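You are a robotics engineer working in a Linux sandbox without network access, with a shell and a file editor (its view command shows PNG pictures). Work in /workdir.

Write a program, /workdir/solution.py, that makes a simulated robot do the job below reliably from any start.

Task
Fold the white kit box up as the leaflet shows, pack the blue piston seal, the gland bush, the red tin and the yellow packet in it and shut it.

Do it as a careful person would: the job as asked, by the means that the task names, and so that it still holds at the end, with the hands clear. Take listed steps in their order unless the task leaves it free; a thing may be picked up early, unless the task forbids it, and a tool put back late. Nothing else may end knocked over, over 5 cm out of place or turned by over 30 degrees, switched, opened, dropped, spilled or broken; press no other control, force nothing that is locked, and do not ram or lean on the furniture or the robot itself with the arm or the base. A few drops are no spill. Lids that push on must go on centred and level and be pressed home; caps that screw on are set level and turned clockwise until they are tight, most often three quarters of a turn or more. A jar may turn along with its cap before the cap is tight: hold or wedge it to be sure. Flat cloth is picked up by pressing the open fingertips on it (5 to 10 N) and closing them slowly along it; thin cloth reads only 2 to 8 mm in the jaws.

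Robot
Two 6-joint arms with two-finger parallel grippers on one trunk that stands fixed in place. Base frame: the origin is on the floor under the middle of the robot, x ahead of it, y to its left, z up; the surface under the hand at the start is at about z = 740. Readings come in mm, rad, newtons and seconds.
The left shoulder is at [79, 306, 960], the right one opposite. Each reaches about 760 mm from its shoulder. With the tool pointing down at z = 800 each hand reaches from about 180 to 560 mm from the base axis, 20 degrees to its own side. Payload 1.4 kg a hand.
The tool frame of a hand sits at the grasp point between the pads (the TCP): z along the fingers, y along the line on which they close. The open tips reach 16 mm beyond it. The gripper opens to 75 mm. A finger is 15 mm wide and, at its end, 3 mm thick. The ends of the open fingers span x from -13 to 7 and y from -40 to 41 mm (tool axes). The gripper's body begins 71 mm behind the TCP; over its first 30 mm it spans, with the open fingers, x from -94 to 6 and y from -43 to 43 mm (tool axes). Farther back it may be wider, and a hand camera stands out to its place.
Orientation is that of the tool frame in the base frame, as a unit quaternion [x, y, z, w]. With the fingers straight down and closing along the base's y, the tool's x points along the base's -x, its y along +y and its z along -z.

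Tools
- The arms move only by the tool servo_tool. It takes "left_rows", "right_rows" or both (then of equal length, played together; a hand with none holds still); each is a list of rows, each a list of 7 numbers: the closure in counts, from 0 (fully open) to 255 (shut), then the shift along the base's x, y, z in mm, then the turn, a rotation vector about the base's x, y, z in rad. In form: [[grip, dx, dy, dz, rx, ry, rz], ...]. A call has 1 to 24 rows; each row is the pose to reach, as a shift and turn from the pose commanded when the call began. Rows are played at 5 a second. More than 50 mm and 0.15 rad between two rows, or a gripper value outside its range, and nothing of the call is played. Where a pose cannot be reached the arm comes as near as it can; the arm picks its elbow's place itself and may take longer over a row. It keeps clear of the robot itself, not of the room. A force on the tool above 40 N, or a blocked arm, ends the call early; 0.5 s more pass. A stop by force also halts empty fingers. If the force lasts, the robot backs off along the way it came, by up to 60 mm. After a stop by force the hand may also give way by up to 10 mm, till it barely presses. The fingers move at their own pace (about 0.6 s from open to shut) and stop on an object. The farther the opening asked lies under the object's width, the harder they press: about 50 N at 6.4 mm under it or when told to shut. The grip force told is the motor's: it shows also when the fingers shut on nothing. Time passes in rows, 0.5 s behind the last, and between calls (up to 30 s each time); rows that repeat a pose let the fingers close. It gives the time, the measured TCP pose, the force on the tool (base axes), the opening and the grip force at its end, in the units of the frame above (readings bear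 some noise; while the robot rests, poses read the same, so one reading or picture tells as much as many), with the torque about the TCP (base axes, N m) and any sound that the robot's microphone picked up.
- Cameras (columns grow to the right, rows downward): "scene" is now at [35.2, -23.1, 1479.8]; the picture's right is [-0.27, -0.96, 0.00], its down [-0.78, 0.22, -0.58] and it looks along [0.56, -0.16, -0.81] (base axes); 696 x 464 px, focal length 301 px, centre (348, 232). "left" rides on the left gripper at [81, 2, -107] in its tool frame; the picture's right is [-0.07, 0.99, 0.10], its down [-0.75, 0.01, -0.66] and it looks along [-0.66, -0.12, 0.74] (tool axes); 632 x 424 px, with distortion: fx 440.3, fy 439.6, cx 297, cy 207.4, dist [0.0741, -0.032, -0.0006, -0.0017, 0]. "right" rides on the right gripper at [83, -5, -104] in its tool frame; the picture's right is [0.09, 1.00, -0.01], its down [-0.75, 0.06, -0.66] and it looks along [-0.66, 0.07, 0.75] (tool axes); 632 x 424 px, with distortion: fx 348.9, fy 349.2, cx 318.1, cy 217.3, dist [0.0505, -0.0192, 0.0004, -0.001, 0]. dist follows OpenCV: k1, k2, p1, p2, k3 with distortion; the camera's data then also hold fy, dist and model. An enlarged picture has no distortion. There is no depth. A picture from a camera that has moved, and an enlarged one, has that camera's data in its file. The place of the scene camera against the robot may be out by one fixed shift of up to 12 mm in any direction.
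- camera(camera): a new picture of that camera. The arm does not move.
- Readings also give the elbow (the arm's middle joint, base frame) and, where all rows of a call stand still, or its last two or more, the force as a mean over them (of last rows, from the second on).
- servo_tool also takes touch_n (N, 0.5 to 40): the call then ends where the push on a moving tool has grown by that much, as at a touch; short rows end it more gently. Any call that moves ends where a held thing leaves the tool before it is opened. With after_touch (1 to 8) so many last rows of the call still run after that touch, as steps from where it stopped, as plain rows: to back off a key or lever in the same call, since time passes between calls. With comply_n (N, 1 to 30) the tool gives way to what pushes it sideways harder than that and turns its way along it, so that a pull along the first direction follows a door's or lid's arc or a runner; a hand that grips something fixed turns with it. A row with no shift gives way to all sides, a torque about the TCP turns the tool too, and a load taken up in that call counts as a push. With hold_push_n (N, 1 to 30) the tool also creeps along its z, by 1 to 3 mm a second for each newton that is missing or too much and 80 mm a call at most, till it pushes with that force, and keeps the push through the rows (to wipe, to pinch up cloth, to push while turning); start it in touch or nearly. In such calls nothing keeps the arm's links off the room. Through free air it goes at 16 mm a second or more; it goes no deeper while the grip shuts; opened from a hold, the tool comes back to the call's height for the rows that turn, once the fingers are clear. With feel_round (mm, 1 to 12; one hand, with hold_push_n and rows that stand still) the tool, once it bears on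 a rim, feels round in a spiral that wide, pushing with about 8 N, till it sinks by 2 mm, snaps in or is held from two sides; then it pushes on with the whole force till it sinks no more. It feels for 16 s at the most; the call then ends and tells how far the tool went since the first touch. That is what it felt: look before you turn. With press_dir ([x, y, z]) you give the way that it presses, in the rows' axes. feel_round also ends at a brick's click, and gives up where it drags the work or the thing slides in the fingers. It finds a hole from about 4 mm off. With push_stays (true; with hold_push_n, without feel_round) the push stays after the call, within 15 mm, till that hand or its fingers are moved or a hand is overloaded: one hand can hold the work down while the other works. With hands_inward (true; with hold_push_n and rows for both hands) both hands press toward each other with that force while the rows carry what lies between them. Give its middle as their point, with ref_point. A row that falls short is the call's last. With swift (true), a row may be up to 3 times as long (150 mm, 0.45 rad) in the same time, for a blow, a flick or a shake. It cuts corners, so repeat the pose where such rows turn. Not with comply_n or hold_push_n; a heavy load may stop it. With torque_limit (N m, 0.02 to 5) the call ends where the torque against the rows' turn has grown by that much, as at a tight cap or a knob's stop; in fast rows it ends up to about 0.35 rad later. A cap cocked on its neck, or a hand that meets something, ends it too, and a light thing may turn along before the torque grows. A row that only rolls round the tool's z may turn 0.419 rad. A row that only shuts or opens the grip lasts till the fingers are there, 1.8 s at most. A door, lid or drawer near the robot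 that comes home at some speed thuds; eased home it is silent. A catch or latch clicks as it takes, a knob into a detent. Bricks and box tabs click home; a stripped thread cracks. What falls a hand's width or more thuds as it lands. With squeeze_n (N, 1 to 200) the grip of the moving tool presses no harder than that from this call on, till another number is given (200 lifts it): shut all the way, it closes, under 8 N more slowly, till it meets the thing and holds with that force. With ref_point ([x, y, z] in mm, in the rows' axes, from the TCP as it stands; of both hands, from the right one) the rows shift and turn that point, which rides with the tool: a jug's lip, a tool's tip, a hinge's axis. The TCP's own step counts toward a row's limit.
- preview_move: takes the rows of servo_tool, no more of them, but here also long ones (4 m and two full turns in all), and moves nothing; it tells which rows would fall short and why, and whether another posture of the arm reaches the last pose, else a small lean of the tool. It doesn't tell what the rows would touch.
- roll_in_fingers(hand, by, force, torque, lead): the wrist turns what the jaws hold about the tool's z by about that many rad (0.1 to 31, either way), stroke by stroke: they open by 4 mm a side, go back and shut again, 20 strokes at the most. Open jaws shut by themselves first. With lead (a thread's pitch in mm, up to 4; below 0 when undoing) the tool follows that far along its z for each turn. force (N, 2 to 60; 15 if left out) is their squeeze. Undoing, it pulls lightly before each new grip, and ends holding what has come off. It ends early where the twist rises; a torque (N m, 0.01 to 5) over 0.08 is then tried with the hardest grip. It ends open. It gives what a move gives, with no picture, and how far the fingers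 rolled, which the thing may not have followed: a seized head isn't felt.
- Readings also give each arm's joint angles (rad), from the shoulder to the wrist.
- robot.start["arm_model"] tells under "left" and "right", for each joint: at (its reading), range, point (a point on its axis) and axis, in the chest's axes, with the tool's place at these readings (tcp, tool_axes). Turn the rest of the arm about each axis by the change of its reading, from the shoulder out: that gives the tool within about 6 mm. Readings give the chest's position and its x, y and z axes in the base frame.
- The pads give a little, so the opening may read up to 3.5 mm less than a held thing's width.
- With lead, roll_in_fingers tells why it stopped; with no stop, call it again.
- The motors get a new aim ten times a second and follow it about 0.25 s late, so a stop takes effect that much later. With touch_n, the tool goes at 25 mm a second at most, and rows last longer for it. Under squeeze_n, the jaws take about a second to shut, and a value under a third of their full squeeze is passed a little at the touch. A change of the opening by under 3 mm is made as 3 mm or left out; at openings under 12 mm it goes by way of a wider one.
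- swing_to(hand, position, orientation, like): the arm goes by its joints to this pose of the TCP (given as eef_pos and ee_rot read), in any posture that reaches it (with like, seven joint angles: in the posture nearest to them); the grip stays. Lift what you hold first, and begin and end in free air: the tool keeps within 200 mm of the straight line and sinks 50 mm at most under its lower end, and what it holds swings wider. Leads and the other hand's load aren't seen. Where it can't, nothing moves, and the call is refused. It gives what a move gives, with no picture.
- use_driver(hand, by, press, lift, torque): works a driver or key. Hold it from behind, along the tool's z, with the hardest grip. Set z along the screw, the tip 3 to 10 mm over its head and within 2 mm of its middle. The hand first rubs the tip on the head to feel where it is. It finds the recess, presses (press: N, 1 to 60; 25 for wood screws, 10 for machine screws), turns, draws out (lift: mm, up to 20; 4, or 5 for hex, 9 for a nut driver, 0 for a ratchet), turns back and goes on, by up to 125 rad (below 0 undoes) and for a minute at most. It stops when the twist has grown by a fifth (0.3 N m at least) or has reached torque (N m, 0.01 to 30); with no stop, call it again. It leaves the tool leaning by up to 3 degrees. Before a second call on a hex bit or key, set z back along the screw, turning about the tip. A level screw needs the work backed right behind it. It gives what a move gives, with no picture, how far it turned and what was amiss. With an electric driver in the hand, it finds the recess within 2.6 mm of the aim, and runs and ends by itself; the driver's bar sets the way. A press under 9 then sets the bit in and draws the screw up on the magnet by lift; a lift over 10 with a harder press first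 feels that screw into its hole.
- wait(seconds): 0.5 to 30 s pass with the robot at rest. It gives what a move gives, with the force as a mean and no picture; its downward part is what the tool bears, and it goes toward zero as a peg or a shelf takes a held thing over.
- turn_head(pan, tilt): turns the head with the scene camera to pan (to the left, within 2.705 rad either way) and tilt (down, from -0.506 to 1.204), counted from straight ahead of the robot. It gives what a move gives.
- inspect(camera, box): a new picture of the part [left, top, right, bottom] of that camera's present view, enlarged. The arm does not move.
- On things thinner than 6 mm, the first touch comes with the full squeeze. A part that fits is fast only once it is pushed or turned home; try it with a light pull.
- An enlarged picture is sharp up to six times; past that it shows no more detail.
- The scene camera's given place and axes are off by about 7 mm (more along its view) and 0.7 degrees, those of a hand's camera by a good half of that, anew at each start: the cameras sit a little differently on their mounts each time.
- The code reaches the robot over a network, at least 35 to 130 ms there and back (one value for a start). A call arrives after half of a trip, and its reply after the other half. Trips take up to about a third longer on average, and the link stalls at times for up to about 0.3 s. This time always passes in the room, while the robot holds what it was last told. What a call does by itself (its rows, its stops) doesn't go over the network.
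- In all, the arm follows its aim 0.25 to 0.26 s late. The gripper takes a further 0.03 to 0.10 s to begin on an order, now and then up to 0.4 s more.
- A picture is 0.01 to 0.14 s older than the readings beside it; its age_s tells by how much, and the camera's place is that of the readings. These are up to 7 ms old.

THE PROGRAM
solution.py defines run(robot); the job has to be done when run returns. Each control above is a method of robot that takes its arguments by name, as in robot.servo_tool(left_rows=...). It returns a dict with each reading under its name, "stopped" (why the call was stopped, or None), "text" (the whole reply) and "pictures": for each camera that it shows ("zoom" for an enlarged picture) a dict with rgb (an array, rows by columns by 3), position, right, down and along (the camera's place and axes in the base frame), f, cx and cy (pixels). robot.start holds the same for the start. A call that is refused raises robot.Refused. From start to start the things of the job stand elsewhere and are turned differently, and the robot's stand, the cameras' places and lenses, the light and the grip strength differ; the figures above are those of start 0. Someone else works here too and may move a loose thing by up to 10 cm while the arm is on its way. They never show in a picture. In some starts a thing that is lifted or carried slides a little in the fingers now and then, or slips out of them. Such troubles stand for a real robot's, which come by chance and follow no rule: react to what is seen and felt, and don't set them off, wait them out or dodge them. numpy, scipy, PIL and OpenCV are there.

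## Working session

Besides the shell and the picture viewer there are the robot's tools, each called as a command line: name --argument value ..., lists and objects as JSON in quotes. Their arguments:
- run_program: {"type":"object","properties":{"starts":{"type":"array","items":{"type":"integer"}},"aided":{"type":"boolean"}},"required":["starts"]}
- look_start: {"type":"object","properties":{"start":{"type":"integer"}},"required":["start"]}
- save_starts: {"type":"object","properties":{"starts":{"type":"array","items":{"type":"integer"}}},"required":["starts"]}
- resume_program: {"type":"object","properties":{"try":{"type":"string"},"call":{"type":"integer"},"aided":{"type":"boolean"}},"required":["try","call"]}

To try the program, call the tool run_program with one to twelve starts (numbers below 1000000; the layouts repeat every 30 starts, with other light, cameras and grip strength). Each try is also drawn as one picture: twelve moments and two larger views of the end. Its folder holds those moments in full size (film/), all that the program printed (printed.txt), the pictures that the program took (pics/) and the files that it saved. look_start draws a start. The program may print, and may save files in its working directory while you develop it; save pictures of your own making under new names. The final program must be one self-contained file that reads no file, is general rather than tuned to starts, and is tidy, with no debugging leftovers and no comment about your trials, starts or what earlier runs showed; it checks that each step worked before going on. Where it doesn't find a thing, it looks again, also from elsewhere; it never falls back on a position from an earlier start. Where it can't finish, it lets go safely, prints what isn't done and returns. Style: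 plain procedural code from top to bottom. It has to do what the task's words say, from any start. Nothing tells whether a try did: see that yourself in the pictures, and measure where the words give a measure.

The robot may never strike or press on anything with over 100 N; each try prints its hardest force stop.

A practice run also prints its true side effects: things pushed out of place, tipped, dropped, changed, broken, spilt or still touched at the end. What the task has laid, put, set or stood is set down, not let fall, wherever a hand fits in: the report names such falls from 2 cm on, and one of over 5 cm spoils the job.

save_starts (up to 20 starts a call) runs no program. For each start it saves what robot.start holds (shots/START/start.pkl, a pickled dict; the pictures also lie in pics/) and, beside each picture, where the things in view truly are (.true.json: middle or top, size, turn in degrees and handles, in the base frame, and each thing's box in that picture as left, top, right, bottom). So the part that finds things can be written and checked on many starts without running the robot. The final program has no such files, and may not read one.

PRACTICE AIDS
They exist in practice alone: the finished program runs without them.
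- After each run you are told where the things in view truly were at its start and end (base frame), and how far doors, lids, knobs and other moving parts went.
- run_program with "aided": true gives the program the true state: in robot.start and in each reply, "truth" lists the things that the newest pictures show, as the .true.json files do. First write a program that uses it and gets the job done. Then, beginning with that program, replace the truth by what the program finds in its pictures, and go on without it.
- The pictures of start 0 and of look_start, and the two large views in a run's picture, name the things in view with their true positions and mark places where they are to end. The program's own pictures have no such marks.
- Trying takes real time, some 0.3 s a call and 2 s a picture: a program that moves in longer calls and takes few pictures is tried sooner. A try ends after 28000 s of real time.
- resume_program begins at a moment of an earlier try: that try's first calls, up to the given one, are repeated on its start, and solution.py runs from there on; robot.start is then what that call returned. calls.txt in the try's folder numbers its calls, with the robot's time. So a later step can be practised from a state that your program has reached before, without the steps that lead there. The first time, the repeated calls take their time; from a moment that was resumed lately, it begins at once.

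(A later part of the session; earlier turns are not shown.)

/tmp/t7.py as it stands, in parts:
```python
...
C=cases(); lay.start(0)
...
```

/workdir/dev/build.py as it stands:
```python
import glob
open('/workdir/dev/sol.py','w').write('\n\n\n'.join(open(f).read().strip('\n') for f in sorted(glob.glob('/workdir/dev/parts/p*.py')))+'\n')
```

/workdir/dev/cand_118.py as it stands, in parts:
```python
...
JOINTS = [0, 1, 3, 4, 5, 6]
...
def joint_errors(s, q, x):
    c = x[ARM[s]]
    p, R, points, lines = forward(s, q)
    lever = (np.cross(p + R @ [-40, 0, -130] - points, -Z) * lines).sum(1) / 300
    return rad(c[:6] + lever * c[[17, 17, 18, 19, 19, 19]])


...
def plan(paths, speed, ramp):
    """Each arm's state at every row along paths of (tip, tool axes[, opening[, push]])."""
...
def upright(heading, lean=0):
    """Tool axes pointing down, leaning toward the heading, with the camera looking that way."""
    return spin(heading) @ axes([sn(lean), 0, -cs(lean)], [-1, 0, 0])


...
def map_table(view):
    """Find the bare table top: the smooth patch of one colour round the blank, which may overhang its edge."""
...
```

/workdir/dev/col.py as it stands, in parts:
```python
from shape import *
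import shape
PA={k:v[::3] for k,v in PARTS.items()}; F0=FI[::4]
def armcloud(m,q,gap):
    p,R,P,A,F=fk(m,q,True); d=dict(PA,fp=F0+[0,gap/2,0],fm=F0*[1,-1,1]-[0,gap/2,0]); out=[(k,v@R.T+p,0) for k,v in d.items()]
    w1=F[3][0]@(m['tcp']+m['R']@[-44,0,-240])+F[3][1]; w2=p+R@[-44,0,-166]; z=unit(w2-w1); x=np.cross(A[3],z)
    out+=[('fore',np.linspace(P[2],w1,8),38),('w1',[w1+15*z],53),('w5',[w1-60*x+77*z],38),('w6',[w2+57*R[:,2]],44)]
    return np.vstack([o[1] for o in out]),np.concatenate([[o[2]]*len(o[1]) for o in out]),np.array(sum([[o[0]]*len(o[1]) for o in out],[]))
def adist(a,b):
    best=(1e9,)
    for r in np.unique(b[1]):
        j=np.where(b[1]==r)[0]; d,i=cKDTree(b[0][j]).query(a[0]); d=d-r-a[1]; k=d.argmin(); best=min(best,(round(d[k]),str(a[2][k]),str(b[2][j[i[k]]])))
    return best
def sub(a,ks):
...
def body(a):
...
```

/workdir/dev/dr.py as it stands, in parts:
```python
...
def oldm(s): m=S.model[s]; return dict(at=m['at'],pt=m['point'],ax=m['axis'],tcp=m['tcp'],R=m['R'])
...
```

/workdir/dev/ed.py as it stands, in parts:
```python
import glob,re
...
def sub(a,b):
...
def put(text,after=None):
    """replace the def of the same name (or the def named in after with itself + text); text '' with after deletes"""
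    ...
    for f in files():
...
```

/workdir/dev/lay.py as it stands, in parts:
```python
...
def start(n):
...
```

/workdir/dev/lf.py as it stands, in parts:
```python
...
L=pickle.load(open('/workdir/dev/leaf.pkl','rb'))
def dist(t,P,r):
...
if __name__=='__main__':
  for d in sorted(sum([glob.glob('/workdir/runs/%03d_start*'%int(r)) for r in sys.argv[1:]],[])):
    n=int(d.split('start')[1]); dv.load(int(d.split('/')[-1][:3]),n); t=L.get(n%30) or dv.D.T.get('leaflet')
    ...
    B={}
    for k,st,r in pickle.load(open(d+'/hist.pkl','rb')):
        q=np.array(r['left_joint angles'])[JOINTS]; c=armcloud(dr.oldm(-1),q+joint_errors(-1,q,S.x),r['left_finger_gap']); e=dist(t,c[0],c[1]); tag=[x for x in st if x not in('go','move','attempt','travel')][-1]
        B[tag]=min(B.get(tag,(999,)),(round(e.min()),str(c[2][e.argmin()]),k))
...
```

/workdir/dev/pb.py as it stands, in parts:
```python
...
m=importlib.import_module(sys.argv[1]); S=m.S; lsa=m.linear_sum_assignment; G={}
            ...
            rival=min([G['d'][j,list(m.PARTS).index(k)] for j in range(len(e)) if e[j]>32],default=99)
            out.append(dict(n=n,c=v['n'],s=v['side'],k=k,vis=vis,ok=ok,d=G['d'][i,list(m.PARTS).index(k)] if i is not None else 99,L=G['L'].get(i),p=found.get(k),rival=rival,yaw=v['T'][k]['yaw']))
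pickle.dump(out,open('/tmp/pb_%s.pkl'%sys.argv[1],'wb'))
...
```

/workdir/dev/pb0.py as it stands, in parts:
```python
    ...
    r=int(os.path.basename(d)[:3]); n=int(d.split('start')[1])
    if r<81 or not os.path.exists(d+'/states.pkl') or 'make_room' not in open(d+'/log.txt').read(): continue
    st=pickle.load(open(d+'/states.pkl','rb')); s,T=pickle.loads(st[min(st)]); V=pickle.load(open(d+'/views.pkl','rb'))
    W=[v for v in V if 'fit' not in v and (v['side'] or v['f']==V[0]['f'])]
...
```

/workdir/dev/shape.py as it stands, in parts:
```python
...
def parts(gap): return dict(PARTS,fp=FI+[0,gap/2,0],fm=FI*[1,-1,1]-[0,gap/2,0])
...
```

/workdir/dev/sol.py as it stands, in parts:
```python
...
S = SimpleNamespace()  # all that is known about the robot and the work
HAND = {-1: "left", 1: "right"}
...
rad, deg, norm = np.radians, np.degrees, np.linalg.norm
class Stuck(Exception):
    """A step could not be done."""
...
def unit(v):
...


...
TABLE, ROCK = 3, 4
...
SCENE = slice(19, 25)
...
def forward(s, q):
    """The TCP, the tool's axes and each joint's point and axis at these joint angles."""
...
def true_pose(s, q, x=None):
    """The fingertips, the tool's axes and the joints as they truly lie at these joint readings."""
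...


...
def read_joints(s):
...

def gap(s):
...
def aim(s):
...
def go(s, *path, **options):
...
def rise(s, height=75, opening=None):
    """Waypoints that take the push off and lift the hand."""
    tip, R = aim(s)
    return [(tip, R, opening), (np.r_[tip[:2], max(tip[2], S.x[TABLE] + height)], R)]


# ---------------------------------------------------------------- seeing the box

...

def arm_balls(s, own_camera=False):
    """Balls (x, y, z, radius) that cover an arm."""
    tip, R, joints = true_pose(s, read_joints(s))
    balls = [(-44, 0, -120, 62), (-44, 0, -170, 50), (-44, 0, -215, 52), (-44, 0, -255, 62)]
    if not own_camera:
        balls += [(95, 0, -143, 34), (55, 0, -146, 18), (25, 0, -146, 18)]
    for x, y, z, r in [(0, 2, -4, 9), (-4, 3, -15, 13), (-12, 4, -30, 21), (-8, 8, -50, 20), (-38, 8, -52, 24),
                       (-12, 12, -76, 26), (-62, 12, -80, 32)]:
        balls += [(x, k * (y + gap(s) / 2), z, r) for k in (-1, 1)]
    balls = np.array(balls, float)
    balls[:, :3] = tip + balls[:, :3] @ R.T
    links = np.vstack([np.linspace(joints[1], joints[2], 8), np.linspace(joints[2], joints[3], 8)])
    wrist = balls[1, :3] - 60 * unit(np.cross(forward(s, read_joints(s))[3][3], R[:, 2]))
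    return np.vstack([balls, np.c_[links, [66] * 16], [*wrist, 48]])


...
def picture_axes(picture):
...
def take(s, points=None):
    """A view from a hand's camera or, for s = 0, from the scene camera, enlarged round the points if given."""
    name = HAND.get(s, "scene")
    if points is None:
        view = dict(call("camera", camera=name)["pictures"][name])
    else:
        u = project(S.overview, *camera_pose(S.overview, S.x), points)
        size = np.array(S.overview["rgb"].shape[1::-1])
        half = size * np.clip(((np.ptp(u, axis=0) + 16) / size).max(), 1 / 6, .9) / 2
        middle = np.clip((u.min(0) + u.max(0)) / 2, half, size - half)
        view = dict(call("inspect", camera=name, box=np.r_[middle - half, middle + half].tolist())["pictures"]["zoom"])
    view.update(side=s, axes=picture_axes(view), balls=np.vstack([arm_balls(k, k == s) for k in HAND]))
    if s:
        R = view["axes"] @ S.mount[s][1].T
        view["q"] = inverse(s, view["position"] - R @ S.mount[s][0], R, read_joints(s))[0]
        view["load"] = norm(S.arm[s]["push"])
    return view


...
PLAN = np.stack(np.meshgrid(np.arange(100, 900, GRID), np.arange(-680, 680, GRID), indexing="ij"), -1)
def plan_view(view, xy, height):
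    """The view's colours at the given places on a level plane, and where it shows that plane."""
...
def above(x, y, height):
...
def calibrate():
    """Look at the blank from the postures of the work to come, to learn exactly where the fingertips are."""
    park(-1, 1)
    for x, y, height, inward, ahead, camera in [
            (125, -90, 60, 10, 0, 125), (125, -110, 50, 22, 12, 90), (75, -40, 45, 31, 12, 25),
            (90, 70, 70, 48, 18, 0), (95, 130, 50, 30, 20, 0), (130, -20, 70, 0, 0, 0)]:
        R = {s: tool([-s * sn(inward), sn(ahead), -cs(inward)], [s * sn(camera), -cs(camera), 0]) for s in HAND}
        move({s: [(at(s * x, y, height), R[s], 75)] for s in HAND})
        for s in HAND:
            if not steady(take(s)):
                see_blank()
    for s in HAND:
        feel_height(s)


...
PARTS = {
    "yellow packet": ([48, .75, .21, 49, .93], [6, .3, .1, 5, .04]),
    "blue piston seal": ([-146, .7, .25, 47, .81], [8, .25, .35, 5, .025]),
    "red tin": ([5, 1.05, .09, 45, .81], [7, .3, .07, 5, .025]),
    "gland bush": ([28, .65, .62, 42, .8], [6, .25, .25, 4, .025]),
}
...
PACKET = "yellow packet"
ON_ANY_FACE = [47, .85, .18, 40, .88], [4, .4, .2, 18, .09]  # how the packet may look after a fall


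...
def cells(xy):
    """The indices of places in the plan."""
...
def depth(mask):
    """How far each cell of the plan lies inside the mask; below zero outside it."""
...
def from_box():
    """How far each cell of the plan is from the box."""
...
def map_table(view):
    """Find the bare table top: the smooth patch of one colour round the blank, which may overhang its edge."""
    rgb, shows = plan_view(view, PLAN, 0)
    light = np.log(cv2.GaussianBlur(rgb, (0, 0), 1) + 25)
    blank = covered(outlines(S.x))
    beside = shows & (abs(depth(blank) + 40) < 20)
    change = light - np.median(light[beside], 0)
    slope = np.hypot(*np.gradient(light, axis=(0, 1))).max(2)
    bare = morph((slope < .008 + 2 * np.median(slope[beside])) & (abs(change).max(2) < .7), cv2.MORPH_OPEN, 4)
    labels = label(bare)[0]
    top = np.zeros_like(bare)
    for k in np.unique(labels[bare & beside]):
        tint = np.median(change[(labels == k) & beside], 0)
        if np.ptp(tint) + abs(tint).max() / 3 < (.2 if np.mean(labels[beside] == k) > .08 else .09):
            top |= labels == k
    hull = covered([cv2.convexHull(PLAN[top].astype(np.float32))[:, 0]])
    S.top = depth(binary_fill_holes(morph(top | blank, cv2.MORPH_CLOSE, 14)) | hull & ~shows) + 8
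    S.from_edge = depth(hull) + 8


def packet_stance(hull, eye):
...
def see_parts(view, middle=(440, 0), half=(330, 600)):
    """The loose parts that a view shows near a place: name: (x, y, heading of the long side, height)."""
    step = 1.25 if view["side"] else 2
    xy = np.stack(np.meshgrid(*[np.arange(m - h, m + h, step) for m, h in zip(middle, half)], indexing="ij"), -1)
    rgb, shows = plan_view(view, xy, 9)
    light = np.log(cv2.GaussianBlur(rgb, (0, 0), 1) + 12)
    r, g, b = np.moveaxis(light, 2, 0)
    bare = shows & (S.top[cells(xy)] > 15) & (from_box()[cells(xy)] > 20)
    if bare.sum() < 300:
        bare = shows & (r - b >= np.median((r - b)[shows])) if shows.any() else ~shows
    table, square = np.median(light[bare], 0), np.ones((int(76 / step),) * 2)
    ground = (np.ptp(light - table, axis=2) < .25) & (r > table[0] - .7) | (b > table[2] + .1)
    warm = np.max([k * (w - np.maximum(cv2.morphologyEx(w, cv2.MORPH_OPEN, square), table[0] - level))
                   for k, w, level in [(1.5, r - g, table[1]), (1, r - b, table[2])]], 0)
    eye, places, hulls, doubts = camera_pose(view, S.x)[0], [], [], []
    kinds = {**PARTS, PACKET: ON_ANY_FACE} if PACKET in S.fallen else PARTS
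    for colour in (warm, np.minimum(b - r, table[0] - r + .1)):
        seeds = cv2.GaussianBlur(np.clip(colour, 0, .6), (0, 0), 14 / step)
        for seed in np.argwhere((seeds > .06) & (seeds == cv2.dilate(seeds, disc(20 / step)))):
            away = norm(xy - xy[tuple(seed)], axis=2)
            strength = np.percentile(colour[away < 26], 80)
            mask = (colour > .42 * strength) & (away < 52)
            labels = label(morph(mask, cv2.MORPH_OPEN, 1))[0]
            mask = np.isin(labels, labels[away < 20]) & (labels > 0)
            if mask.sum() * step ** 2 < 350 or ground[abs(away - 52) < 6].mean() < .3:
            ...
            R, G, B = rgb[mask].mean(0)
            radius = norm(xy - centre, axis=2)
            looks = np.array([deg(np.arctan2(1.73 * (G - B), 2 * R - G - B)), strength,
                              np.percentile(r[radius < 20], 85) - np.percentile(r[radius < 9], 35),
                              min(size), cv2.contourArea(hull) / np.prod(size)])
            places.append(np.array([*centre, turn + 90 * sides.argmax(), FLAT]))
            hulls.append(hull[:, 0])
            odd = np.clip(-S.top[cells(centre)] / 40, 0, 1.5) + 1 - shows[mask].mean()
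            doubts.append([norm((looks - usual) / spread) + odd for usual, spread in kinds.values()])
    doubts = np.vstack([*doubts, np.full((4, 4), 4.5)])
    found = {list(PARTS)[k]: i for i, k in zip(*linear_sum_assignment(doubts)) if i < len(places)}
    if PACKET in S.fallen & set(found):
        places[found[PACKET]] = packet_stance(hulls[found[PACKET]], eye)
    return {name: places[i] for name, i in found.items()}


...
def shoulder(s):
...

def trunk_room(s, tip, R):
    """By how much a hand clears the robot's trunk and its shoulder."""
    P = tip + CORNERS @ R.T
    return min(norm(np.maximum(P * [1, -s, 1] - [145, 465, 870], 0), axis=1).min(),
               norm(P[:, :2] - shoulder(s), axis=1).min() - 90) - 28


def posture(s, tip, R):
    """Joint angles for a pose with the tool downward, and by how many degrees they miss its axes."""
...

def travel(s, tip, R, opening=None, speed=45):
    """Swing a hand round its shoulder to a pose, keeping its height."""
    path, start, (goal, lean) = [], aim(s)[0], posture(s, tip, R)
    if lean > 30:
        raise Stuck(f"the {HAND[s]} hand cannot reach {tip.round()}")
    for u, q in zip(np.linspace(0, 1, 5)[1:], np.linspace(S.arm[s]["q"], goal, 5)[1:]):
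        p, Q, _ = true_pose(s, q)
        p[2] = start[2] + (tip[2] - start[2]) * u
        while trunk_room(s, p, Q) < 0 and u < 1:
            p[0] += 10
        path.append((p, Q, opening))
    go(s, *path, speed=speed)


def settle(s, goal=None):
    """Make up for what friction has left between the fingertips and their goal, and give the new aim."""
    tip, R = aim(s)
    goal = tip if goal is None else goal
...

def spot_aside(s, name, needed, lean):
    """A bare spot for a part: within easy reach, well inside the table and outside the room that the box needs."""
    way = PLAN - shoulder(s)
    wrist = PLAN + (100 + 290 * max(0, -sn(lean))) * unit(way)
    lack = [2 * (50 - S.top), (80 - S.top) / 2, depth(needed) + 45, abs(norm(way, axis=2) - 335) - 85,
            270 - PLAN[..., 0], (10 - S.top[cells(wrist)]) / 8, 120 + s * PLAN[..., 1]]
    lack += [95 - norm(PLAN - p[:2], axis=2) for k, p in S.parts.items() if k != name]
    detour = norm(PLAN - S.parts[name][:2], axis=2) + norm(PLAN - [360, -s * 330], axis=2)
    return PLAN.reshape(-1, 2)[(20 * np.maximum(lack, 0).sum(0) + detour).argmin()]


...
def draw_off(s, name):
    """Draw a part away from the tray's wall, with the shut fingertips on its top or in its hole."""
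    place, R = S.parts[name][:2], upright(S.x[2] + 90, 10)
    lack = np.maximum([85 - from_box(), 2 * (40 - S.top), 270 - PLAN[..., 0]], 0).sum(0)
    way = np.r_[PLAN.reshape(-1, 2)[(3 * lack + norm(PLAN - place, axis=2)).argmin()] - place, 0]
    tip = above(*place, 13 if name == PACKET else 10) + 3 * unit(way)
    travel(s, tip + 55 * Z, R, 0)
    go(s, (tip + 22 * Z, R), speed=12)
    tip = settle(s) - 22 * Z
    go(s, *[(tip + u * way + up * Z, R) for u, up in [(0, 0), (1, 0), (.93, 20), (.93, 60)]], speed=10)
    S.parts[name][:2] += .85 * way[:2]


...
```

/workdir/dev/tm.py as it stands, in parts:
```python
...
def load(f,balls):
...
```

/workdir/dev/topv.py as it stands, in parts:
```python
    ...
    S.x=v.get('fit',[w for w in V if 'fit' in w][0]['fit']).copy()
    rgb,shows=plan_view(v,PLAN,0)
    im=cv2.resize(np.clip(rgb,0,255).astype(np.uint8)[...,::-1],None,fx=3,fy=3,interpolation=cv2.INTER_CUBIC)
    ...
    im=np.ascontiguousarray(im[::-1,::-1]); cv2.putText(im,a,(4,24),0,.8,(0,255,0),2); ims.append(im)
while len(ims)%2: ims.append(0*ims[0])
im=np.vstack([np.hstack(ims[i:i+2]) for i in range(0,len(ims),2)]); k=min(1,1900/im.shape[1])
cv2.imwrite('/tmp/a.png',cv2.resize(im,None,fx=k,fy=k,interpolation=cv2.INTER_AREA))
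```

```bash
cd /workdir/dev && cat > /tmp/e4.py <<'E'
from ed import *
sub('''    r, g, b = np.moveaxis(light, 2, 0)
''','''    r, _, b = np.moveaxis(light, 2, 0)
''')
sub('''    warm = np.max([k * (w - np.maximum(cv2.morphologyEx(w, cv2.MORPH_OPEN, square), table[0] - level))
                   for k, w, level in [(1.5, r - g, table[1]), (1, r - b, table[2])]], 0)
''','''    warm = np.max([light @ w - np.maximum(cv2.morphologyEx(light @ w, cv2.MORPH_OPEN, square), table @ w)
                   for w in np.float32([(1.5, -1.5, 0), (1, 0, -1), (0, 1, -1)])], 0)
''')
E
PYTHONPATH=. python3 /tmp/e4.py; cd ..; timeout 550 python3 dev/pb.py sol
```

```text
yellow packet 202 missed 1 mean [47.47  0.76  0.21 47.64  0.95] sd [5.11 0.24 0.05 3.64 0.02] rivals [1.83 1.9  2.65 3.47 4.29]
    183 30 -1 99.0 None
    0 29 1 4.2 [52.83  1.6   0.22 41.99  0.97]
    0 32 1 4.0 [52.83  1.55  0.25 42.29  0.97]
    23 68 1 2.7 [59.79  0.45  0.21 44.16  0.98]
blue piston seal 178 missed 0 mean [-145.21    0.58    0.18   49.48    0.81] sd [5.48 0.14 0.16 3.24 0.01] rivals [4.82 5.51 6.06 6.07 6.38]
    156 755 -1 2.9 [-143.36    0.86    0.94   37.45    0.82]
    109 6 0 2.4 [-132.78    0.33    0.13   46.      0.83]
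    41 56 -1 2.4 [-140.3     0.51    0.34   56.34    0.78]
    79 6 0 2.3 [-145.25    0.26    0.08   44.      0.84]
red tin 193 missed 0 mean [ 5.78  1.11  0.11 45.4   0.81] sd [5.65 0.23 0.05 2.48 0.01] rivals [4.31 4.72 5.31 5.32 5.49]
    78 674 1 2.9 [-5.43  1.6   0.2  45.    0.81]
    27 74 -1 2.8 [-4.71  1.71  0.09 50.    0.81]
    70 689 1 2.8 [-4.    1.66  0.17 47.73  0.79]
    57 68 -1 2.8 [-1.85  1.76  0.07 49.02  0.8 ]
gland bush 194 missed 2 mean [28.74  0.64  0.76 41.48  0.8 ] sd [5.24 0.19 0.25 2.84 0.02] rivals [0.81 2.39 2.71 2.97 2.99]
    65 9 0 5.1 [31.9   0.2   0.91 27.11  0.87]
    65 6 0 5.1 [32.13  0.21  0.89 27.11  0.87]
    69 700 -1 3.9 [32.05  0.96  1.52 42.5   0.79]
    42 31 1 3.8 [26.96  0.65  1.41 35.    0.83]
false [(14, 28, -1, 'y', np.float64(0.52), [3.0, -36.0]), (14, 28, -1, 'g', np.float64(0.73), [-3.0, -34.0]), (44, 28, -1, 'g', np.float64(0.11), [-1.0, -39.0]), (74, 28, -1, 'g', np.float64(0.42), [-3.0, -33.0]), (183, 14, -1, 'y', np.float64(0.89), [-43.0, -10.0]), (183, 14, -1, 'g', np.float64(0.0), [-81.0, 13.0]), (183, 24, -1, 'g', np.float64(0.0), [-237.0, 113.0]), (183, 30, -1, 'y', np.float64(1.0), [-18.0, 42.0])]
```

```bash
cd /workdir/dev && cat > /tmp/e5.py <<'E'
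from ed import *
sub('([48, .75, .21, 49, .93], [6, .3, .1, 5, .04])','([48, .8, .21, 48, .94], [6.5, .37, .1, 5, .045])')
sub('([28, .65, .62, 42, .8], [6, .25, .25, 4, .025])','([28, .63, .75, 41, .8], [6, .27, .28, 4.3, .027])')
sub('''ON_ANY_FACE = [47, .85, .18, 40, .88], [4, .4, .2, 18, .09]  # how the packet may look after a fall
''','''TIPPED = {name: (usual, np.multiply(spread, [1, 1, 1.5, 2.2, 2.2])) for name, (usual, spread) in PARTS.items()}
TIPPED[PACKET] = [47, .85, .18, 40, .88], [4, .4, .2, 18, .09]  # after a fall it may lie on any face
''')
sub('''    kinds = {**PARTS, PACKET: ON_ANY_FACE} if PACKET in S.fallen else PARTS
''','''    kinds = [(TIPPED if name in S.fallen else PARTS)[name] for name in PARTS]
''')
sub('for usual, spread in kinds.values()]','for usual, spread in kinds]')
E
PYTHONPATH=. python3 /tmp/e5.py; cd ..; echo "print([(a['n'],a['c'],a['s'],a['k'][0],round(float(a['d']),1),round(float(a['rival']),1)) for a in out if a['rival']<4.5])" >> dev/pb.py; timeout 280 python3 dev/pb.py sol | grep -v '^    '; timeout 280 python3 dev/pb.py sol fallen | grep -v '^    ' | cut -c1-2500
```

```text
yellow packet 202 missed 1 mean [47.47  0.76  0.21 47.64  0.95] sd [5.11 0.24 0.05 3.64 0.02] rivals [1.58 1.64 2.8  3.3  4.03]
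blue piston seal 178 missed 0 mean [-145.21    0.58    0.18   49.48    0.81] sd [5.48 0.14 0.16 3.24 0.01] rivals [4.82 5.51 6.06 6.07 6.38]
red tin 193 missed 0 mean [ 5.78  1.11  0.11 45.4   0.81] sd [5.65 0.23 0.05 2.48 0.01] rivals [4.31 4.72 5.31 5.32 5.49]
gland bush 194 missed 0 mean [28.77  0.63  0.76 41.33  0.8 ] sd [5.23 0.19 0.25 3.18 0.02] rivals [0.59 2.06 2.91 3.   3.18]
false [(14, 28, -1, 'y', np.float64(0.52), [3.0, -36.0]), (14, 28, -1, 'g', np.float64(0.73), [-3.0, -34.0]), (44, 28, -1, 'g', np.float64(0.11), [-1.0, -39.0]), (74, 28, -1, 'g', np.float64(0.42), [-3.0, -33.0]), (183, 14, -1, 'y', np.float64(0.89), [-43.0, -10.0]), (183, 14, -1, 'g', np.float64(0.0), [-81.0, 13.0]), (183, 24, -1, 'g', np.float64(0.0), [-237.0, 113.0]), (183, 30, -1, 'y', np.float64(1.0), [-18.0, 42.0])]
[(0, 6, 0, 'g', 1.1, 3.5), (14, 6, 0, 'g', 1.2, 4.3), (14, 9, 0, 'g', 1.2, 4.3), (14, 28, -1, 'y', 99.0, 1.6), (14, 28, -1, 'g', 99.0, 3.0), (14, 806, 0, 'y', 6.8, 4.2), (14, 809, 0, 'y', 6.8, 4.2), (14, 872, 0, 'y', 7.0, 4.2), (14, 875, 0, 'y', 6.9, 4.2), (14, 938, 0, 'y', 7.3, 4.2), (14, 941, 0, 'y', 7.0, 4.2), (14, 1004, 0, 'y', 7.0, 4.2), (14, 1007, 0, 'y', 7.0, 4.2), (14, 1070, 0, 'y', 6.9, 4.2), (14, 1073, 0, 'y', 7.0, 4.2), (14, 1136, 0, 'y', 7.2, 4.3), (14, 1139, 0, 'y', 7.2, 4.2), (2, 6, 0, 'g', 1.7, 4.3), (7, 6, 0, 'y', 1.5, 4.4), (7, 6, 0, 'g', 2.2, 3.2), (7, 713, 1, 'g', 1.1, 4.1), (12, 31, 1, 'g', 1.7, 4.4), (9, 6, 0, 'g', 0.8, 3.2), (30, 6, 0, 'g', 2.0, 4.5), (31, 6, 0, 'g', 1.8, 3.8), (31, 87, 0, 'g', 2.0, 3.8), (35, 6, 0, 'g', 2.1, 4.4), (41, 6, 0, 'g', 1.5, 3.2), (13, 6, 0, 'y', 1.7, 4.4), (13, 6, 0, 'g', 1.6, 4.3), (13, 54, 0, 'g', 1.4, 4.3), (15, 6, 0, 'g', 1.6, 4.4), (22, 6, 0, 'g', 2.5, 3.8), (24, 6, 0, 'g', 1.6, 3.6), (26, 6, 0, 'g', 1.7, 4.0), (28, 6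, 0, 'g', 2.4, 4.3), (39, 6, 0, 'g', 1.5, 4.0), (44, 6, 0, 'g', 1.6, 4.4), (44, 9, 0, 'g', 1.6, 4.4), (44, 28, -1, 'g', 99.0, 2.1), (53, 6, 0, 'y', 0.9, 4.5), (54, 6, 0, 'g', 1.7, 3.9), (56, 6, 0, 'y', 1.7, 4.0), (56, 6, 0, 'g', 1.9, 3.6), (56, 686, 0, 'y', 1.7, 4.0), (56, 686, 0, 'g', 2.5, 3.7), (59, 6, 0, 'g', 1.3, 4.1), (69, 6, 0, 'g', 1.4, 4.5), (73, 6, 0, 'y', 1.3, 4.3), (73, 6, 0, 'g', 2.1, 2.9), (74, 28, -1, 'g', 99.0, 0.6), (61, 6, 0, 'g', 1.8, 3.6), (62, 6, 0, 'y', 1.5, 3.3), (62, 647, 0, 'y', 1.5, 4.3), (67, 6, 0, 'g', 1.3, 4.2), (67, 58, 0, 'g', 1.4, 4.4), (68, 6, 0, 'g', 1.5, 3.8), (72, 6, 0, 'g', 1.4, 4.3), (72, 31, 1, 'g', 2.1, 4.3), (75, 6, 0, 'y', 1.5, 4.4), (101, 6, 0, 'g', 1.3, 3.8), (153, 6, 0, 'g', 1.4, 4.4), (156, 805, -1, 'g', 1.6, 3.7), (183, 6, 0, 'g', 2.2, 4.3), (183, 9, 0, 'g', 2.3, 4.3), (183, 14, -1, 'y', 99.0, 2.8), (183, 14, -1, 'r', 99.0, 4.3), (183, 14, -1, 'g', 99.0, 3.4), (183, 24, -1, 'g', 99.0, 3.9), (183, 30, -1, 'y', 99.0, 1.6)]
yellow packet 202 missed 1 mean [47.47  0.76  0.21 47.64  0.95] sd [5.11 0.24 0.05 3.64 0.02] rivals [1.52 1.76 1.87 2.89 3.03]
blue piston seal 178 missed 0 mean [-145.21    0.58    0.18   49.48    0.81] sd [5.48 0.14 0.16 3.24 0.01] rivals [4.06 4.08 4.1  4.15 4.17]
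red tin 193 missed 0 mean [ 5.78  1.11  0.11 45.4   0.81] sd [5.65 0.23 0.05 2.48 0.01] rivals [3.87 4.03 4.13 4.28 4.39]
gland bush 194 missed 0 mean [28.77  0.63  0.76 41.33  0.8 ] sd [5.23 0.19 0.25 3.18 0.02] rivals [0.46 1.51 2.06 2.34 2.55]
false [(14, 28, -1, 'y', np.float64(0.52), [4.0, -36.0]), (14, 28, -1, 'g', np.float64(0.73), [-3.0, -34.0]), (32, 620, 1, 'y', np.float64(0.28), [34.0, -23.0]), (32, 625, 1, 'y', np.float64(0.28), [32.0, -25.0]), (44, 28, -1, 'g', np.float64(0.11), [-1.0, -39.0]), (74, 28, -1, 'g', np.float64(0.42), [-3.0, -33.0]), (74, 29, 1, 'g', np.float64(0.0), [76.0, -358.0]), (68, 655, -1, 'y', np.float64(0.05), [29.0, -31.0]), (183, 14, -1, 'y', np.float64(0.89), [-44.0, -8.0]), (183, 14, -1, 'g', np.float64(0.0), [-81.0, 13.0]), (183, 24, -1, 'y', np.float64(0.63), [-36.0, 63.0]), (183, 24, -1, 'g', np.float64(0.0), [-85.0, 70.0]), (183, 30, -1, 'y', np.float64(1.0), [-18.0, 43.0])]
[(0, 6, 0, 'y', 2.9, 4.1), (0, 6, 0, 'g', 1.0, 2.7), (1, 6, 0, 'y', 1.4, 3.1), (1, 6, 0, 'b', 1.0, 4.2), (1, 6, 0, 'g', 2.1, 4.5), (10, 6, 0, 'g', 1.2, 3.9), (10, 658, 0, 'g', 1.3, 4.5), (14, 6, 0, 'g', 0.8, 3.7), (14, 9, 0, 'g', 0.8, 3.7), (14, 28, -1, 'y', 99.0, 1.5), (14, 28, -1, 'g', 99.0, 3.0), (14, 791, -1, 'y', 1.8, 3.6), (14, 806, 0, 'y', 3.4, 4.2), (14, 809, 0, 'y', 3.4, 4.2), (14, 842, -1, 'y', 1.4, 4.3), (14, 847, -1, 'y', 1.4, 3.9), (14, 872, 0, 'y', 3.4, 4.2), (14, 875, 0, 'y', 3.4, 4.2), (14, 908, -1, 'y', 1.4, 4.2), (14, 913, -1, 'y', 1.4, 3.6), (14, 938, 0, 'y', 3.5, 4.2), (14, 941, 0, 'y', 3.4, 4.2), (14, 974, -1, 'y', 1.5, 4.3), (14, 979, -1, 'y', 1.5, 4.2), (14, 1004, 0, 'y', 3.4, 4.2), (14, 1007, 0, 'y', 3.4, 4.2), (14, 1040, -1, 'y', 1.4, 4.3), (14, 1045, -1, 'y', 1.4, 4.3), (14, 1070, 0, 'y', 3.3, 4.2), (14, 1073, 0, 'y', 3.4, 4.2), (14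, 1106, -1, 'y', 1.5, 4.3), (14, 1111, -1, 'y', 1.5, 4.3), (14, 1136, 0, 'y', 3.4, 4.2), (14, 1139, 0, 'y', 3.5, 4.2), (14, 1158, -1, 'y', 1.3, 4.5), (18, 6, 0, 'g', 1.0, 2.9), (18, 52, 0, 'g', 0.9, 3.0), (2, 6, 0, 'b', 0.8, 4.1), (2, 6, 0, 'g', 1.2, 3.8), (2, 29, -1, 'g', 1.2, 4.3), (2, 32, -1, 'g', 1.4, 4.2), (7, 6, 0, 'y', 2.7, 3.2), (7, 6, 0, 'g', 1.7, 2.6), (7, 29, 1, 'g', 1.1, 4.4), (7, 713, 1, 'g', 0.6, 3.4), (12, 6, 0, 'g', 0.8, 4.1), (12, 31, 1, 'g', 1.1, 3.8), (3, 6, 0, 'y', 2.6, 3.0), (3, 6, 0, 'g', 1.4, 4.3), (3, 136, 0, 'y', 2.2, 4.4), (3, 136, 0, 'b', 0.8, 4.4), (3, 136, 0, 'g', 1.0, 4.5), (3, 715, 0, 'y', 2.2, 4.4), (3, 715, 0, 'g', 1.1, 4.5), (3, 758, -1, 'g', 1.7, 3.8), (9, 6, 0, 'g', 0.6, 2.7), (30, 6, 0, 'y', 1.6, 3.0), (30, 6, 0, 'g', 1.9, 3.9), (30, 179, 1, 'y', 2.2, 4.0), (31, 6, 0, 'g', 1.5, 3.3), (31, 87, 0, 'r', 1.3, 4.4), (31, 87, 0, 'g', 1.6, 3.3), (32, 6, 0, 'y', 1.3, 4.4), (32, 31, -1, 'g', 0.5, 4.0), (32, 620, 1, 'y', 99.0, 3.3), (32, 625, 1, 'y', 99.0, 3.1), (32, 696, -1, 'g', 0.6, 3.9), (34, 6, 0, 'g', 1.0, 4.0), (35, 6, 0, 'y', 2.1, 3.7), (35, 6, 0, 'g', 2.0, 4.0), (35, 666, -1, 'y', 2.1, 3.9), (38, 6, 0, 'y', 2.5, 4.3), (38, 6, 0, 'g', 1.0, 4.4), (41, 6, 0, 'y', 1.5, 4.0), (41, 6, 0, 'g', 1.2, 2.6), (42, 6, 0, 'g', 0.8, 3.5), (13, 6, 0, 'y', 2.1, 3.7), (13, 6, 0, 'g', 1.3, 3.9), (13, 54, 0, 'y', 2.0, 3.9), (13, 54, 0, 'b', 1.3, 4.3), (13, 54, 0, 'g', 1.1, 3.9), (15, 6, 0, 'y', 1.7, 4.2), (15, 6, 0, 'g', 1.4, 3.9), (16, 6, 0, 'g', 1.3, 4.5), (17, 786, -1, 'g', 2.1, 3.8), (19, 6, 0, 'g', 0.4, 4.3), (20, 6, 0, 'g', 0.7, 4.4), (20, 85, 0, 'g', 0.6, 4.4), (20, 115, 0, 'g', 0
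```

```bash
cd /workdir && sed -i '$ d' dev/pb.py && python3 - <<'E'
s=open('dev/pb.py').read()
s=s.replace("rival=rival,","rival=rival,top=(S.top[m.cells(T[k])],getattr(S,'from_edge',S.top)[m.cells(T[k])]),rp=[(G['p'][j][:2].astype(int).tolist(),int(S.top[m.cells(G['p'][j])]),int(getattr(S,'from_edge',S.top)[m.cells(G['p'][j])])) for j in range(len(e)) if G['d'][j,list(m.PARTS).index(k)]==rival and min(norm(G['p'][j][:2]-t[:2]) for t in T.values())>32],")
open('dev/pb.py','w').write(s)
E
timeout 280 python3 dev/pb.py sol >/dev/null; python3 - <<'E'
import pickle
o=pickle.load(open('/tmp/pb_sol.pkl','rb'))
print(sorted({(int(a['top'][0]),int(a['top'][1]),a['n'],a['k'][0],round(float(a['vis']),1)) for a in o if a['s']==0})[:14])
print(sorted({(round(float(a['rival']),1),a['n'],a['k'][0],str(a['rp'][0])) for a in o if a['s']==0 and a['rp'] and a['rival']<4.5 and a['c']<10}))
E
```

```text
[(-44, 0, 74, 'y', 0.4), (-44, 0, 74, 'y', 0.6), (-35, 80, 35, 'y', 1.0), (-24, 84, 0, 'y', 1.0), (-12, 32, 27, 'y', 1.0), (-8, 93, 30, 'y', 1.0), (-3, 100, 0, 'b', 1.0), (0, 36, 23, 'b', 1.0), (0, 40, 85, 'g', 0.8), (2, 108, 30, 'b', 1.0), (4, 44, 25, 'g', 0.8), (4, 45, 57, 'y', 1.0), (12, 12, 14, 'y', 0.3), (12, 16, 14, 'y', 0.4)]
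[(3.3, 62, 'y', '([224, -20], -24, -36)'), (4.4, 75, 'y', '([258, -8], 12, 20)')]
```

```bash
cd /workdir/dev && cat > /tmp/e6.py <<'E'
from ed import *
sub('''def arm_balls(s, own_camera=False):
    """Balls (x, y, z, radius) that cover an arm."""
    tip, R, joints = true_pose(s, read_joints(s))
''','''def arm_balls(s, q, own_camera=False):
    """Balls (x, y, z, radius) that cover an arm."""
    tip, R, joints = true_pose(s, q)
''')
sub('forward(s, read_joints(s))[3][3]','forward(s, q)[3][3]')
sub('''    view.update(side=s, axes=picture_axes(view), balls=np.vstack([arm_balls(k, k == s) for k in HAND]))
''','''    view.update(side=s, axes=picture_axes(view), balls=np.vstack([arm_balls(k, read_joints(k), k == s) for k in HAND]))
''')
sub('''    S.from_edge = depth(hull) + 8
''','''    S.from_edge = depth(hull) + 8
    S.from_stand = depth((S.top > 0) | (S.from_edge < 30))
''')
put('''def stand_room(balls):
    """By how much an arm's balls clear the leaflet's stand, which leans away from the robot."""
    feet = balls[:, :2] - .5 * (balls[:, 2:3] - S.x[TABLE]) * unit(balls[:, :2])
    return (S.from_stand[cells(feet)] - balls[:, 3])[balls[:, 2] < S.x[TABLE] + 270].min(initial=0)
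''',after='trunk_room')
put('''def travel(s, tip, R, opening=None, speed=45):
    """Swing a hand round its shoulder to a pose, keeping its height, between the leaflet's stand and the trunk."""
    path, start, (goal, lean) = [], aim(s)[0], posture(s, tip, R)
    if lean > 30:
        raise Stuck(f"the {HAND[s]} hand cannot reach {tip.round()}")
    for u in np.linspace(0, 1, 7)[1:]:
        q = S.arm[s]["q"] + u * (goal - S.arm[s]["q"])
        (p, Q, _), balls = true_pose(s, q), arm_balls(s, q)
        way = p[:2] - shoulder(s)
        pulls = np.arange(0, max(1, min(130, norm(way) - 180) * (u < 1)), 10)
        shifts = [np.r_[-pull * unit(way), start[2] + (tip[2] - start[2]) * u - p[2], 0] for pull in pulls]
        p += max(shifts, key=lambda shift: stand_room(balls + shift))[:3]
        while trunk_room(s, p, Q) < 0 and u < 1:
            p[0] += 10
        path.append((p, Q, opening))
    go(s, *path, speed=speed)
''')
sub('(95, 130, 50, 30, 20, 0)','(95, 112, 50, 30, 20, 0)')
put('''def bare_spot(name, near):
    """The nearest spot on the table at which a part lies clear of the box, the other parts and the edge."""
    lack = [85 - from_box(), 2 * (40 - S.top), 270 - PLAN[..., 0]]
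    lack += [65 - norm(PLAN - p[:2], axis=2) for k, p in S.parts.items() if k != name]
    return PLAN.reshape(-1, 2)[(3 * np.maximum(lack, 0).sum(0) + norm(PLAN - near, axis=2)).argmin()]
''',after='spot_aside')
sub('''    lack = np.maximum([85 - from_box(), 2 * (40 - S.top), 270 - PLAN[..., 0]], 0).sum(0)
    way = np.r_[PLAN.reshape(-1, 2)[(3 * lack + norm(PLAN - place, axis=2)).argmin()] - place, 0]
''','''    way = np.r_[bare_spot(name, place) - place, 0]
''')
sub('''            tip, R = aim(s)
            if S.held.pop(s, None) and gap(s) > 20:
                tip = above(*tip[:2], 8)
                go(s, (tip, R), speed=12)
''','''            (tip, R), name = aim(s), S.held.pop(s, None)
            if name and gap(s) > 20:
                if from_box()[cells(tip)] > 0 or tip[2] > S.x[TABLE] + 56:
                    tip = np.r_[bare_spot(name, tip[:2]), max(tip[2], S.x[TABLE] + 42)]
                    go(s, *rise(s, 42), (tip, R), speed=15)
                tip = above(*tip[:2], 8)
                go(s, (tip, R), speed=12)
''')
E
PYTHONPATH=. python3 /tmp/e6.py; python3 ed.py plan unit aim; cat dry.py | head -60; cat dr.py | head -50
```

```text
def plan(paths, speed, ramp):
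    """Each arm's state at every row along paths of (tip, tool axes[, opening[, push]])."""
    here = {s: (*aim(s), S.arm[s]["gap"], S.arm[s]["push"]) for s in paths}
    state, rows = S.arm, []
    for k in range(max(map(len, paths.values()))):
        there, n = {}, 1
        for s, path in paths.items():
            tip, R, opening, push = (*path[min(k, len(path) - 1)], None, None)[:4]
            a = here[s]
            b = there[s] = tip, R, a[2] if opening is None else opening, 0 * Z if push is None else push
            n = max(n, norm(b[0] - a[0]) / speed, norm(rotvec(R @ a[1].T)) / .13, norm(b[3] - a[3]) / ramp)
        for u in np.linspace(0, 1, int(np.ceil(n - .01)) + 1)[1:]:
            state = dict(state)
            for s, old in state.items():
                q, opening, push = old["q"], old["gap"], old["push"]
                if s in paths:
                    a, b = here[s], there[s]
                    tip, opening, push = (a[j] + (b[j] - a[j]) * u for j in (0, 2, 3))
                    q, lean = true_inverse(s, tip, rot(u * rotvec(b[1] @ a[1].T)) @ a[1], q)
                    if lean > 30:
                        raise Stuck(f"the {HAND[s]} hand cannot reach {tip.round()}")
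                lag = np.clip(old["lag"] + 2 * (q - old["q"]), -LAG, LAG)
                low, high = S.model[s]["range"]
                command = np.clip(q + lag + tip_jacobian(s, q) @ push / STIFFNESS, low + .04, high - .04)
                state[s] = dict(q=q, lag=lag, gap=opening, push=push, command=forward(s, command)[:2])
            rows.append(state)
        here = there
    return rows
def unit(v):
    v = np.asarray(v, float)
    return v / (norm(v, axis=-1, keepdims=True) + 1e-12)
def aim(s):
    return true_pose(s, S.arm[s]["q"])[:2]
import sys,os,pickle,json; sys.path[:0]=['/workdir/dev','/workdir']
import mo,solution
os.makedirs('/tmp/dry',exist_ok=True); os.chdir('/tmp/dry'); mo.S.dry=True
s=pickle.load(open('/workdir/shots/16/start.pkl','rb'))
solution.run(mo.Fake(s)); print(open('log.txt').read().replace('\n',' ; ').replace(';   CLOSE','\nCLOSE').replace("'",''))
"""dry runs of the new lib"""
import sys,pickle,traceback; sys.path.insert(0,'/workdir/dev')
import numpy as np, sol
from sol import *
from col import armcloud,adist,sub,body
np.set_printoptions(precision=1,suppress=True,linewidth=220)
W=[]
def oldm(s): m=S.model[s]; return dict(at=m['at'],pt=m['point'],ax=m['axis'],tcp=m['tcp'],R=m['R'])
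def check(rows,every=3):
    tag=[x.name for x in traceback.extract_stack() if x.filename.endswith('sol.py') and x.name not in('go','move')][-1:]
    for i in sorted(set(range(0,len(rows),every))|{len(rows)-1}):
        st=rows[i]; qc={s:a['q']+tip_jacobian(s,a['q'])@a['push']/STIFFNESS for s,a in st.items()}
        C=[[armcloud(oldm(s),q[s],st[s]['gap']) for s in HAND] for q in ({s:st[s]['q'] for s in HAND},qc)]; ks=['w1','w5','w6','cam','fore']
        for kind,lim,v in [('real',15,adist(*C[0])),('cmd',18,adist(sub(C[1][0],ks),sub(C[1][1],ks))),('body',24,min(body(c) for c in C[1])),('low',30,min((round((c[0][:,2]-c[1])[c[2]==k].min()-S.x[3]),k) for c in C[0] for k in('cam','body','w5'))),
            ('joint',1,min((round(deg(np.minimum(qc[s]-S.model[s]['range'][0],S.model[s]['range'][1]-qc[s]))[j]),s,j) for s in HAND for j in range(6)))]:
            if v[0]<lim: W.append((''.join(tag),kind,v,i))
def report():
    B={}
    for t,k,v,i in W: B[t,k]=min(B.get((t,k),v+(i,)),v+(i,))
    W.clear(); return ' ; '.join('%s %s %s'%(t,k,','.join(map(str,v))) for (t,k),v in B.items())
class Fake:
    def __init__(s): s.start=pickle.load(open('/workdir/shots/16/start.pkl','rb')); s.t=0
    def __getattr__(s,k):
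        def f(**a):
            s.t+=.7+.2*len(a.get('left_rows',a.get('right_rows',[]))); return dict(s.start,stopped=None,text='')
        return f
_plan=sol.plan; _rj=sol.read_joints
def cplan(*a):
    r=_plan(*a); check(r); return r
def setup():
    sol.read_joints=_rj; sol.begin(Fake()); sol.read_joints=lambda s:S.arm[s]['q']; sol.plan=cplan
def attempt(f):
    try: f()
    except Stuck as e: W.append(([x.name for x in traceback.extract_tb(e.__traceback__) if x.name not in('go','move','plan','cplan')][-1],'IK',(str(e)[4:],),0))
    return report()
def front_lift(s): lift_edge(s,(s*48,-74,0),(0,-1,0),96,(s,0,0),13,3.5,28)
def tray():
    for s in (-1,1):
        hold(-s,-s*15,0,28); lift_edge(s,(s*86.5,0,0),(s,0,0),44.5,(0,-1,0),15,6.5,40); fold_side(s)
        if s<0: park(1)
    for s in (1,-1):
        hold(-s,-s*33,-15,16,turn=0); fold_ear(s,-1); fold_ear(s,1); nudge_side(s); park(-1)
def front(s=-1):
    hold(-s,-s*4,28,25,ahead=3); front_lift(s); raise_front(s); S.x[[FOLD['front'],FOLD['top']]]=43,25; roll_front(s); latch_front(s)
def lid(s=1):
    S.x[FOLD['back']]=35; go(-s,(at(-s*45,-70,90),tool([s*.35,0,-1],[-s,0,0]))); tip_box(-s,S.x[:3]); raise_lid(s); twist_wings(s); hold(s,s*32,-15,20,30,5,70); twist_flap(-s)
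def wings():
    S.x[FOLD['back']]=35; S.x[ROCK]=33
    lay_lid(1); fold_wing(-1); let_lid_up(1); park(1); lay_lid(-1); fold_wing(1); let_lid_up(-1); park(-1); set_tray_down(1)
def shut(s=-1): S.x[FOLD['back']]=35; shut_lid(s)
```

```bash
cd /workdir && cat > dev/tv.py <<'E'
"""replay the left arm's travels with old and new code; clearance to the true leaflet"""
import sys,os; sys.path.insert(0,'/workdir/dev')
from lf import *
import cand_118 as old,cv2
from col import body
def rows(m,q,tip,R,g):
    m.S.arm={s:dict(a) for s,a in m.S.arm.items()}; m.S.arm[-1].update(q=q,gap=g,push=0*Z); out=[]
    m.move=lambda paths,speed=40,**k:out.extend(m.plan(paths,20,3)); m.travel(-1,tip,R); return [r[-1]['q'] for r in out]
for d in sorted(sum([glob.glob('/workdir/runs/%03d_start*'%int(r)) for r in sys.argv[1:]],[])):
    if not os.path.exists(d+'/hist.pkl'): continue
    n=int(d.split('start')[1]); st=pickle.load(open(d+'/states.pkl','rb')); s0=pickle.loads(st[max(st)])[0]; H=pickle.load(open(d+'/hist.pkl','rb')); V=pickle.load(open(d+'/views.pkl','rb'))[:2]
    vars(S).update(s0); S.x=V[1]['fit']; map_table(dict(V[0],rgb=cv2.imdecode(V[0]['rgb'],1))); S.x=s0['x']; vars(old.S).update(vars(S))
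    ts=[x for k,_,r in H for x in r.get('truth',[]) if x['name']=='leaflet']; t=ts[0] if ts else L.get(n%30) or dict(centre=[5000,0,0],foot_top_z=[740],yaw=0)
    Q=[np.array(r['left_joint angles'])[JOINTS] for _,_,r in H]; o=[]
    for i in range(1,len(H)-1):
        if 'travel' in H[i][1] and H[i-1][1]!=H[i][1]:
            j=i+(H[i+1][1]==H[i][1])
            if abs(Q[j]-Q[i-1]).max()<.05: continue
            tip,R,_=true_pose(-1,Q[j]); g=H[j][2]['left_finger_gap']; S.reply=H[i-1][2]
            if n==156 and H[i][0]==732: tip,R=above(340,348,42),upright(9,-27)
            A=[rows(m,Q[i-1],tip,R,g) for m in (old,sol)]; P=[np.array([true_pose(-1,q)[0] for q in a]) for a in A]
            dev=norm(P[1][:,None]-P[0],axis=2).min(1).max(); C=[[armcloud(dr.oldm(-1),q+joint_errors(-1,q,S.x),g) for q in a] for a in A]
            e=[round(min(dist(t,c[0],c[1]).min() for c in cc)) for cc in C]
            if dev>22 or e[0]<25: o.append((H[i][0],H[i][1][H[i][1].index('travel')-1],round(dev),*e,'body',min(body(c)[0] for c in C[1])))
    print(d[14:],o)
E
timeout 570 python3 dev/tv.py 119 92 85 96 | tr -d "'"
```

```text
085_start13 [(24, stand_back, 32, 256, 256, body, 21), (126, slide, 66, 159, 194, body, 104), (134, stand_back, 34, 194, 216, body, 56)]
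085_start14 [(11, find_parts, 30, 298, 306, body, 37), (811, find_parts, 40, 292, 298, body, 33)]
085_start15 []
085_start16 []
085_start17 []
085_start19 []
085_start20 []
085_start21 []
085_start25 []
085_start3 []
085_start41 []
085_start6 [(704, put, 62, -19, 11, body, 14)]
092_start52 []
092_start53 [(31, pick, 53, 225, 225, body, 46), (49, put, 27, 229, 235, body, 49), (116, slide, 35, 143, 143, body, 53), (751, pick, 24, 236, 236, body, 51), (769, carry_in, 40, 233, 240, body, 52)]
092_start54 []
092_start56 []
092_start57 [(88, put, 44, 0, 18, body, 73)]
092_start58 []
092_start59 []
092_start63 []
092_start69 []
092_start73 [(24, stand_back, 32, 256, 256, body, 19), (63, slide, 30, 184, 200, body, 70), (71, stand_back, 48, 198, 212, body, 54), (565, stand_back, 40, 255, 258, body, 17), (728, carry_in, 50, 134, 142, body, 61), (753, look_closely, 52, 202, 202, body, 23), (779, put, 74, 271, 277, body, 30)]
092_start74 []
092_start78 [(24, stand_back, 32, 292, 292, body, 34), (65, slide, 54, 173, 172, body, 34), (71, stand_back, 52, 193, 193, body, 37), (579, look_closely, 35, 146, 146, body, 100), (582, pick, 63, 137, 137, body, 131), (598, carry_in, 26, 140, 143, body, 8), (621, stand_back, 49, 281, 291, body, 36), (723, look_closely, 80, 272, 302, body, 28), (728, pick, 68, 293, 293, body, 27), (746, carry_in, 51, 269, 269, body, 32)]
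096_start61 []
096_start62 []
096_start64 []
096_start65 []
096_start67 []
096_start68 []
096_start70 [(65, slide, 52, 51, 51, body, 40), (71, stand_back, 30, 79, 78, body, 45), (594, look_closely, 77, 156, 156, body, 31), (597, pick, 72, 153, 153, body, 51), (615, carry_in, 36, 150, 150, body, 50)]
096_start71 []
096_start72 []
096_start75 []
096_start79 []
096_start85 []
119_start156 [(124, slide, 1, 4, 4, body, 81), (702, look_closely, 59, 80, 102, body, 0), (732, put, 78, -29, 23, body, 7), (754, look_closely, 70, 83, 86, body, 13), (757, pick, 44, 81, 81, body, 15), (775, carry_in, 60, 76, 77, body, 39), (807, pick, 49, 91, 91, body, 17)]
119_start183 []
```

```bash
cd /workdir && cat > /tmp/t5.py <<'E'
import sys,json,pickle; sys.path.insert(0,'/workdir/dev')
import sol,numpy as np,cv2
from sol import *
np.set_printoptions(precision=0,suppress=True)
for a,d,fs,mid in (('119_start183','118_start183',['007_scene','034_left','041_left'],None),('119_start156','118_start156',['780_scene','787_left','792_left','797_left'],(286,445))):
    st=pickle.load(open(f'runs/{a}/states.pkl','rb')); vars(S).update(pickle.loads(st[min(st) if not mid else 748])[0]); S.x[SCENE]=0; S.x[TABLE]=744 if mid else 730
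    if not mid: S.x[:3]=428,-78,-111
    for f in fs:
        v=json.load(open(f'runs/{d}/pics/{f}.json')); v={k:np.array(x) if isinstance(x,list) else x for k,x in v.items()}
        v.update(rgb=cv2.imread(f'runs/{d}/pics/{f}.png')[...,::-1],side=0,axes=picture_axes(v),balls=np.array([[0,0,0,1.]]))
        for fal in (set(),{'blue piston seal'})[:1+bool(mid)]:
            S.fallen=fal; print(d,f,len(fal),{k[0]:p[:2] for k,p in (see_parts(v,mid,(140,140)) if mid else see_parts(v)).items()})
E
python3 /tmp/t5.py | sed 's/array//g'
```

```text
118_start183 007_scene 0 {'r': ([ 364., -244.]), 'y': ([440., 135.]), 'g': ([644.,  63.]), 'b': ([ 378., -394.])}
118_start183 034_left 0 {'y': ([424., 170.]), 'g': ([543.,  59.])}
118_start183 041_left 0 {'r': ([ 340., -185.]), 'y': ([420., 162.]), 'g': ([598.,  98.])}
118_start156 780_scene 0 {'g': ([286., 421.]), 'b': ([288., 459.])}
118_start156 780_scene 1 {'g': ([286., 421.]), 'b': ([288., 459.])}
118_start156 787_left 0 {'g': ([285., 445.])}
118_start156 787_left 1 {'g': ([285., 445.])}
118_start156 792_left 0 {}
118_start156 792_left 1 {}
118_start156 797_left 0 {}
118_start156 797_left 1 {}
```

```bash
cd /workdir && python3 - <<'E'
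s=open('dev/topv.py').read()
s=s.replace("    rgb,shows=plan_view(v,PLAN,0)","    map_table(v); rgb,shows=plan_view(v,PLAN,0); rgb[S.from_stand<0]*=[1,.3,.3]")
s=s.replace("len(ims)%2","len(ims)%3").replace("ims[i:i+2]","ims[i:i+3]").replace("len(ims),2)","len(ims),3)")
open('dev/topv.py','w').write(s)
E
timeout 400 python3 dev/topv.py 92_73 92_53 92_78 96_70 85_14 92_57 119_156 92_56 96_61
```

```text
(no output)
```

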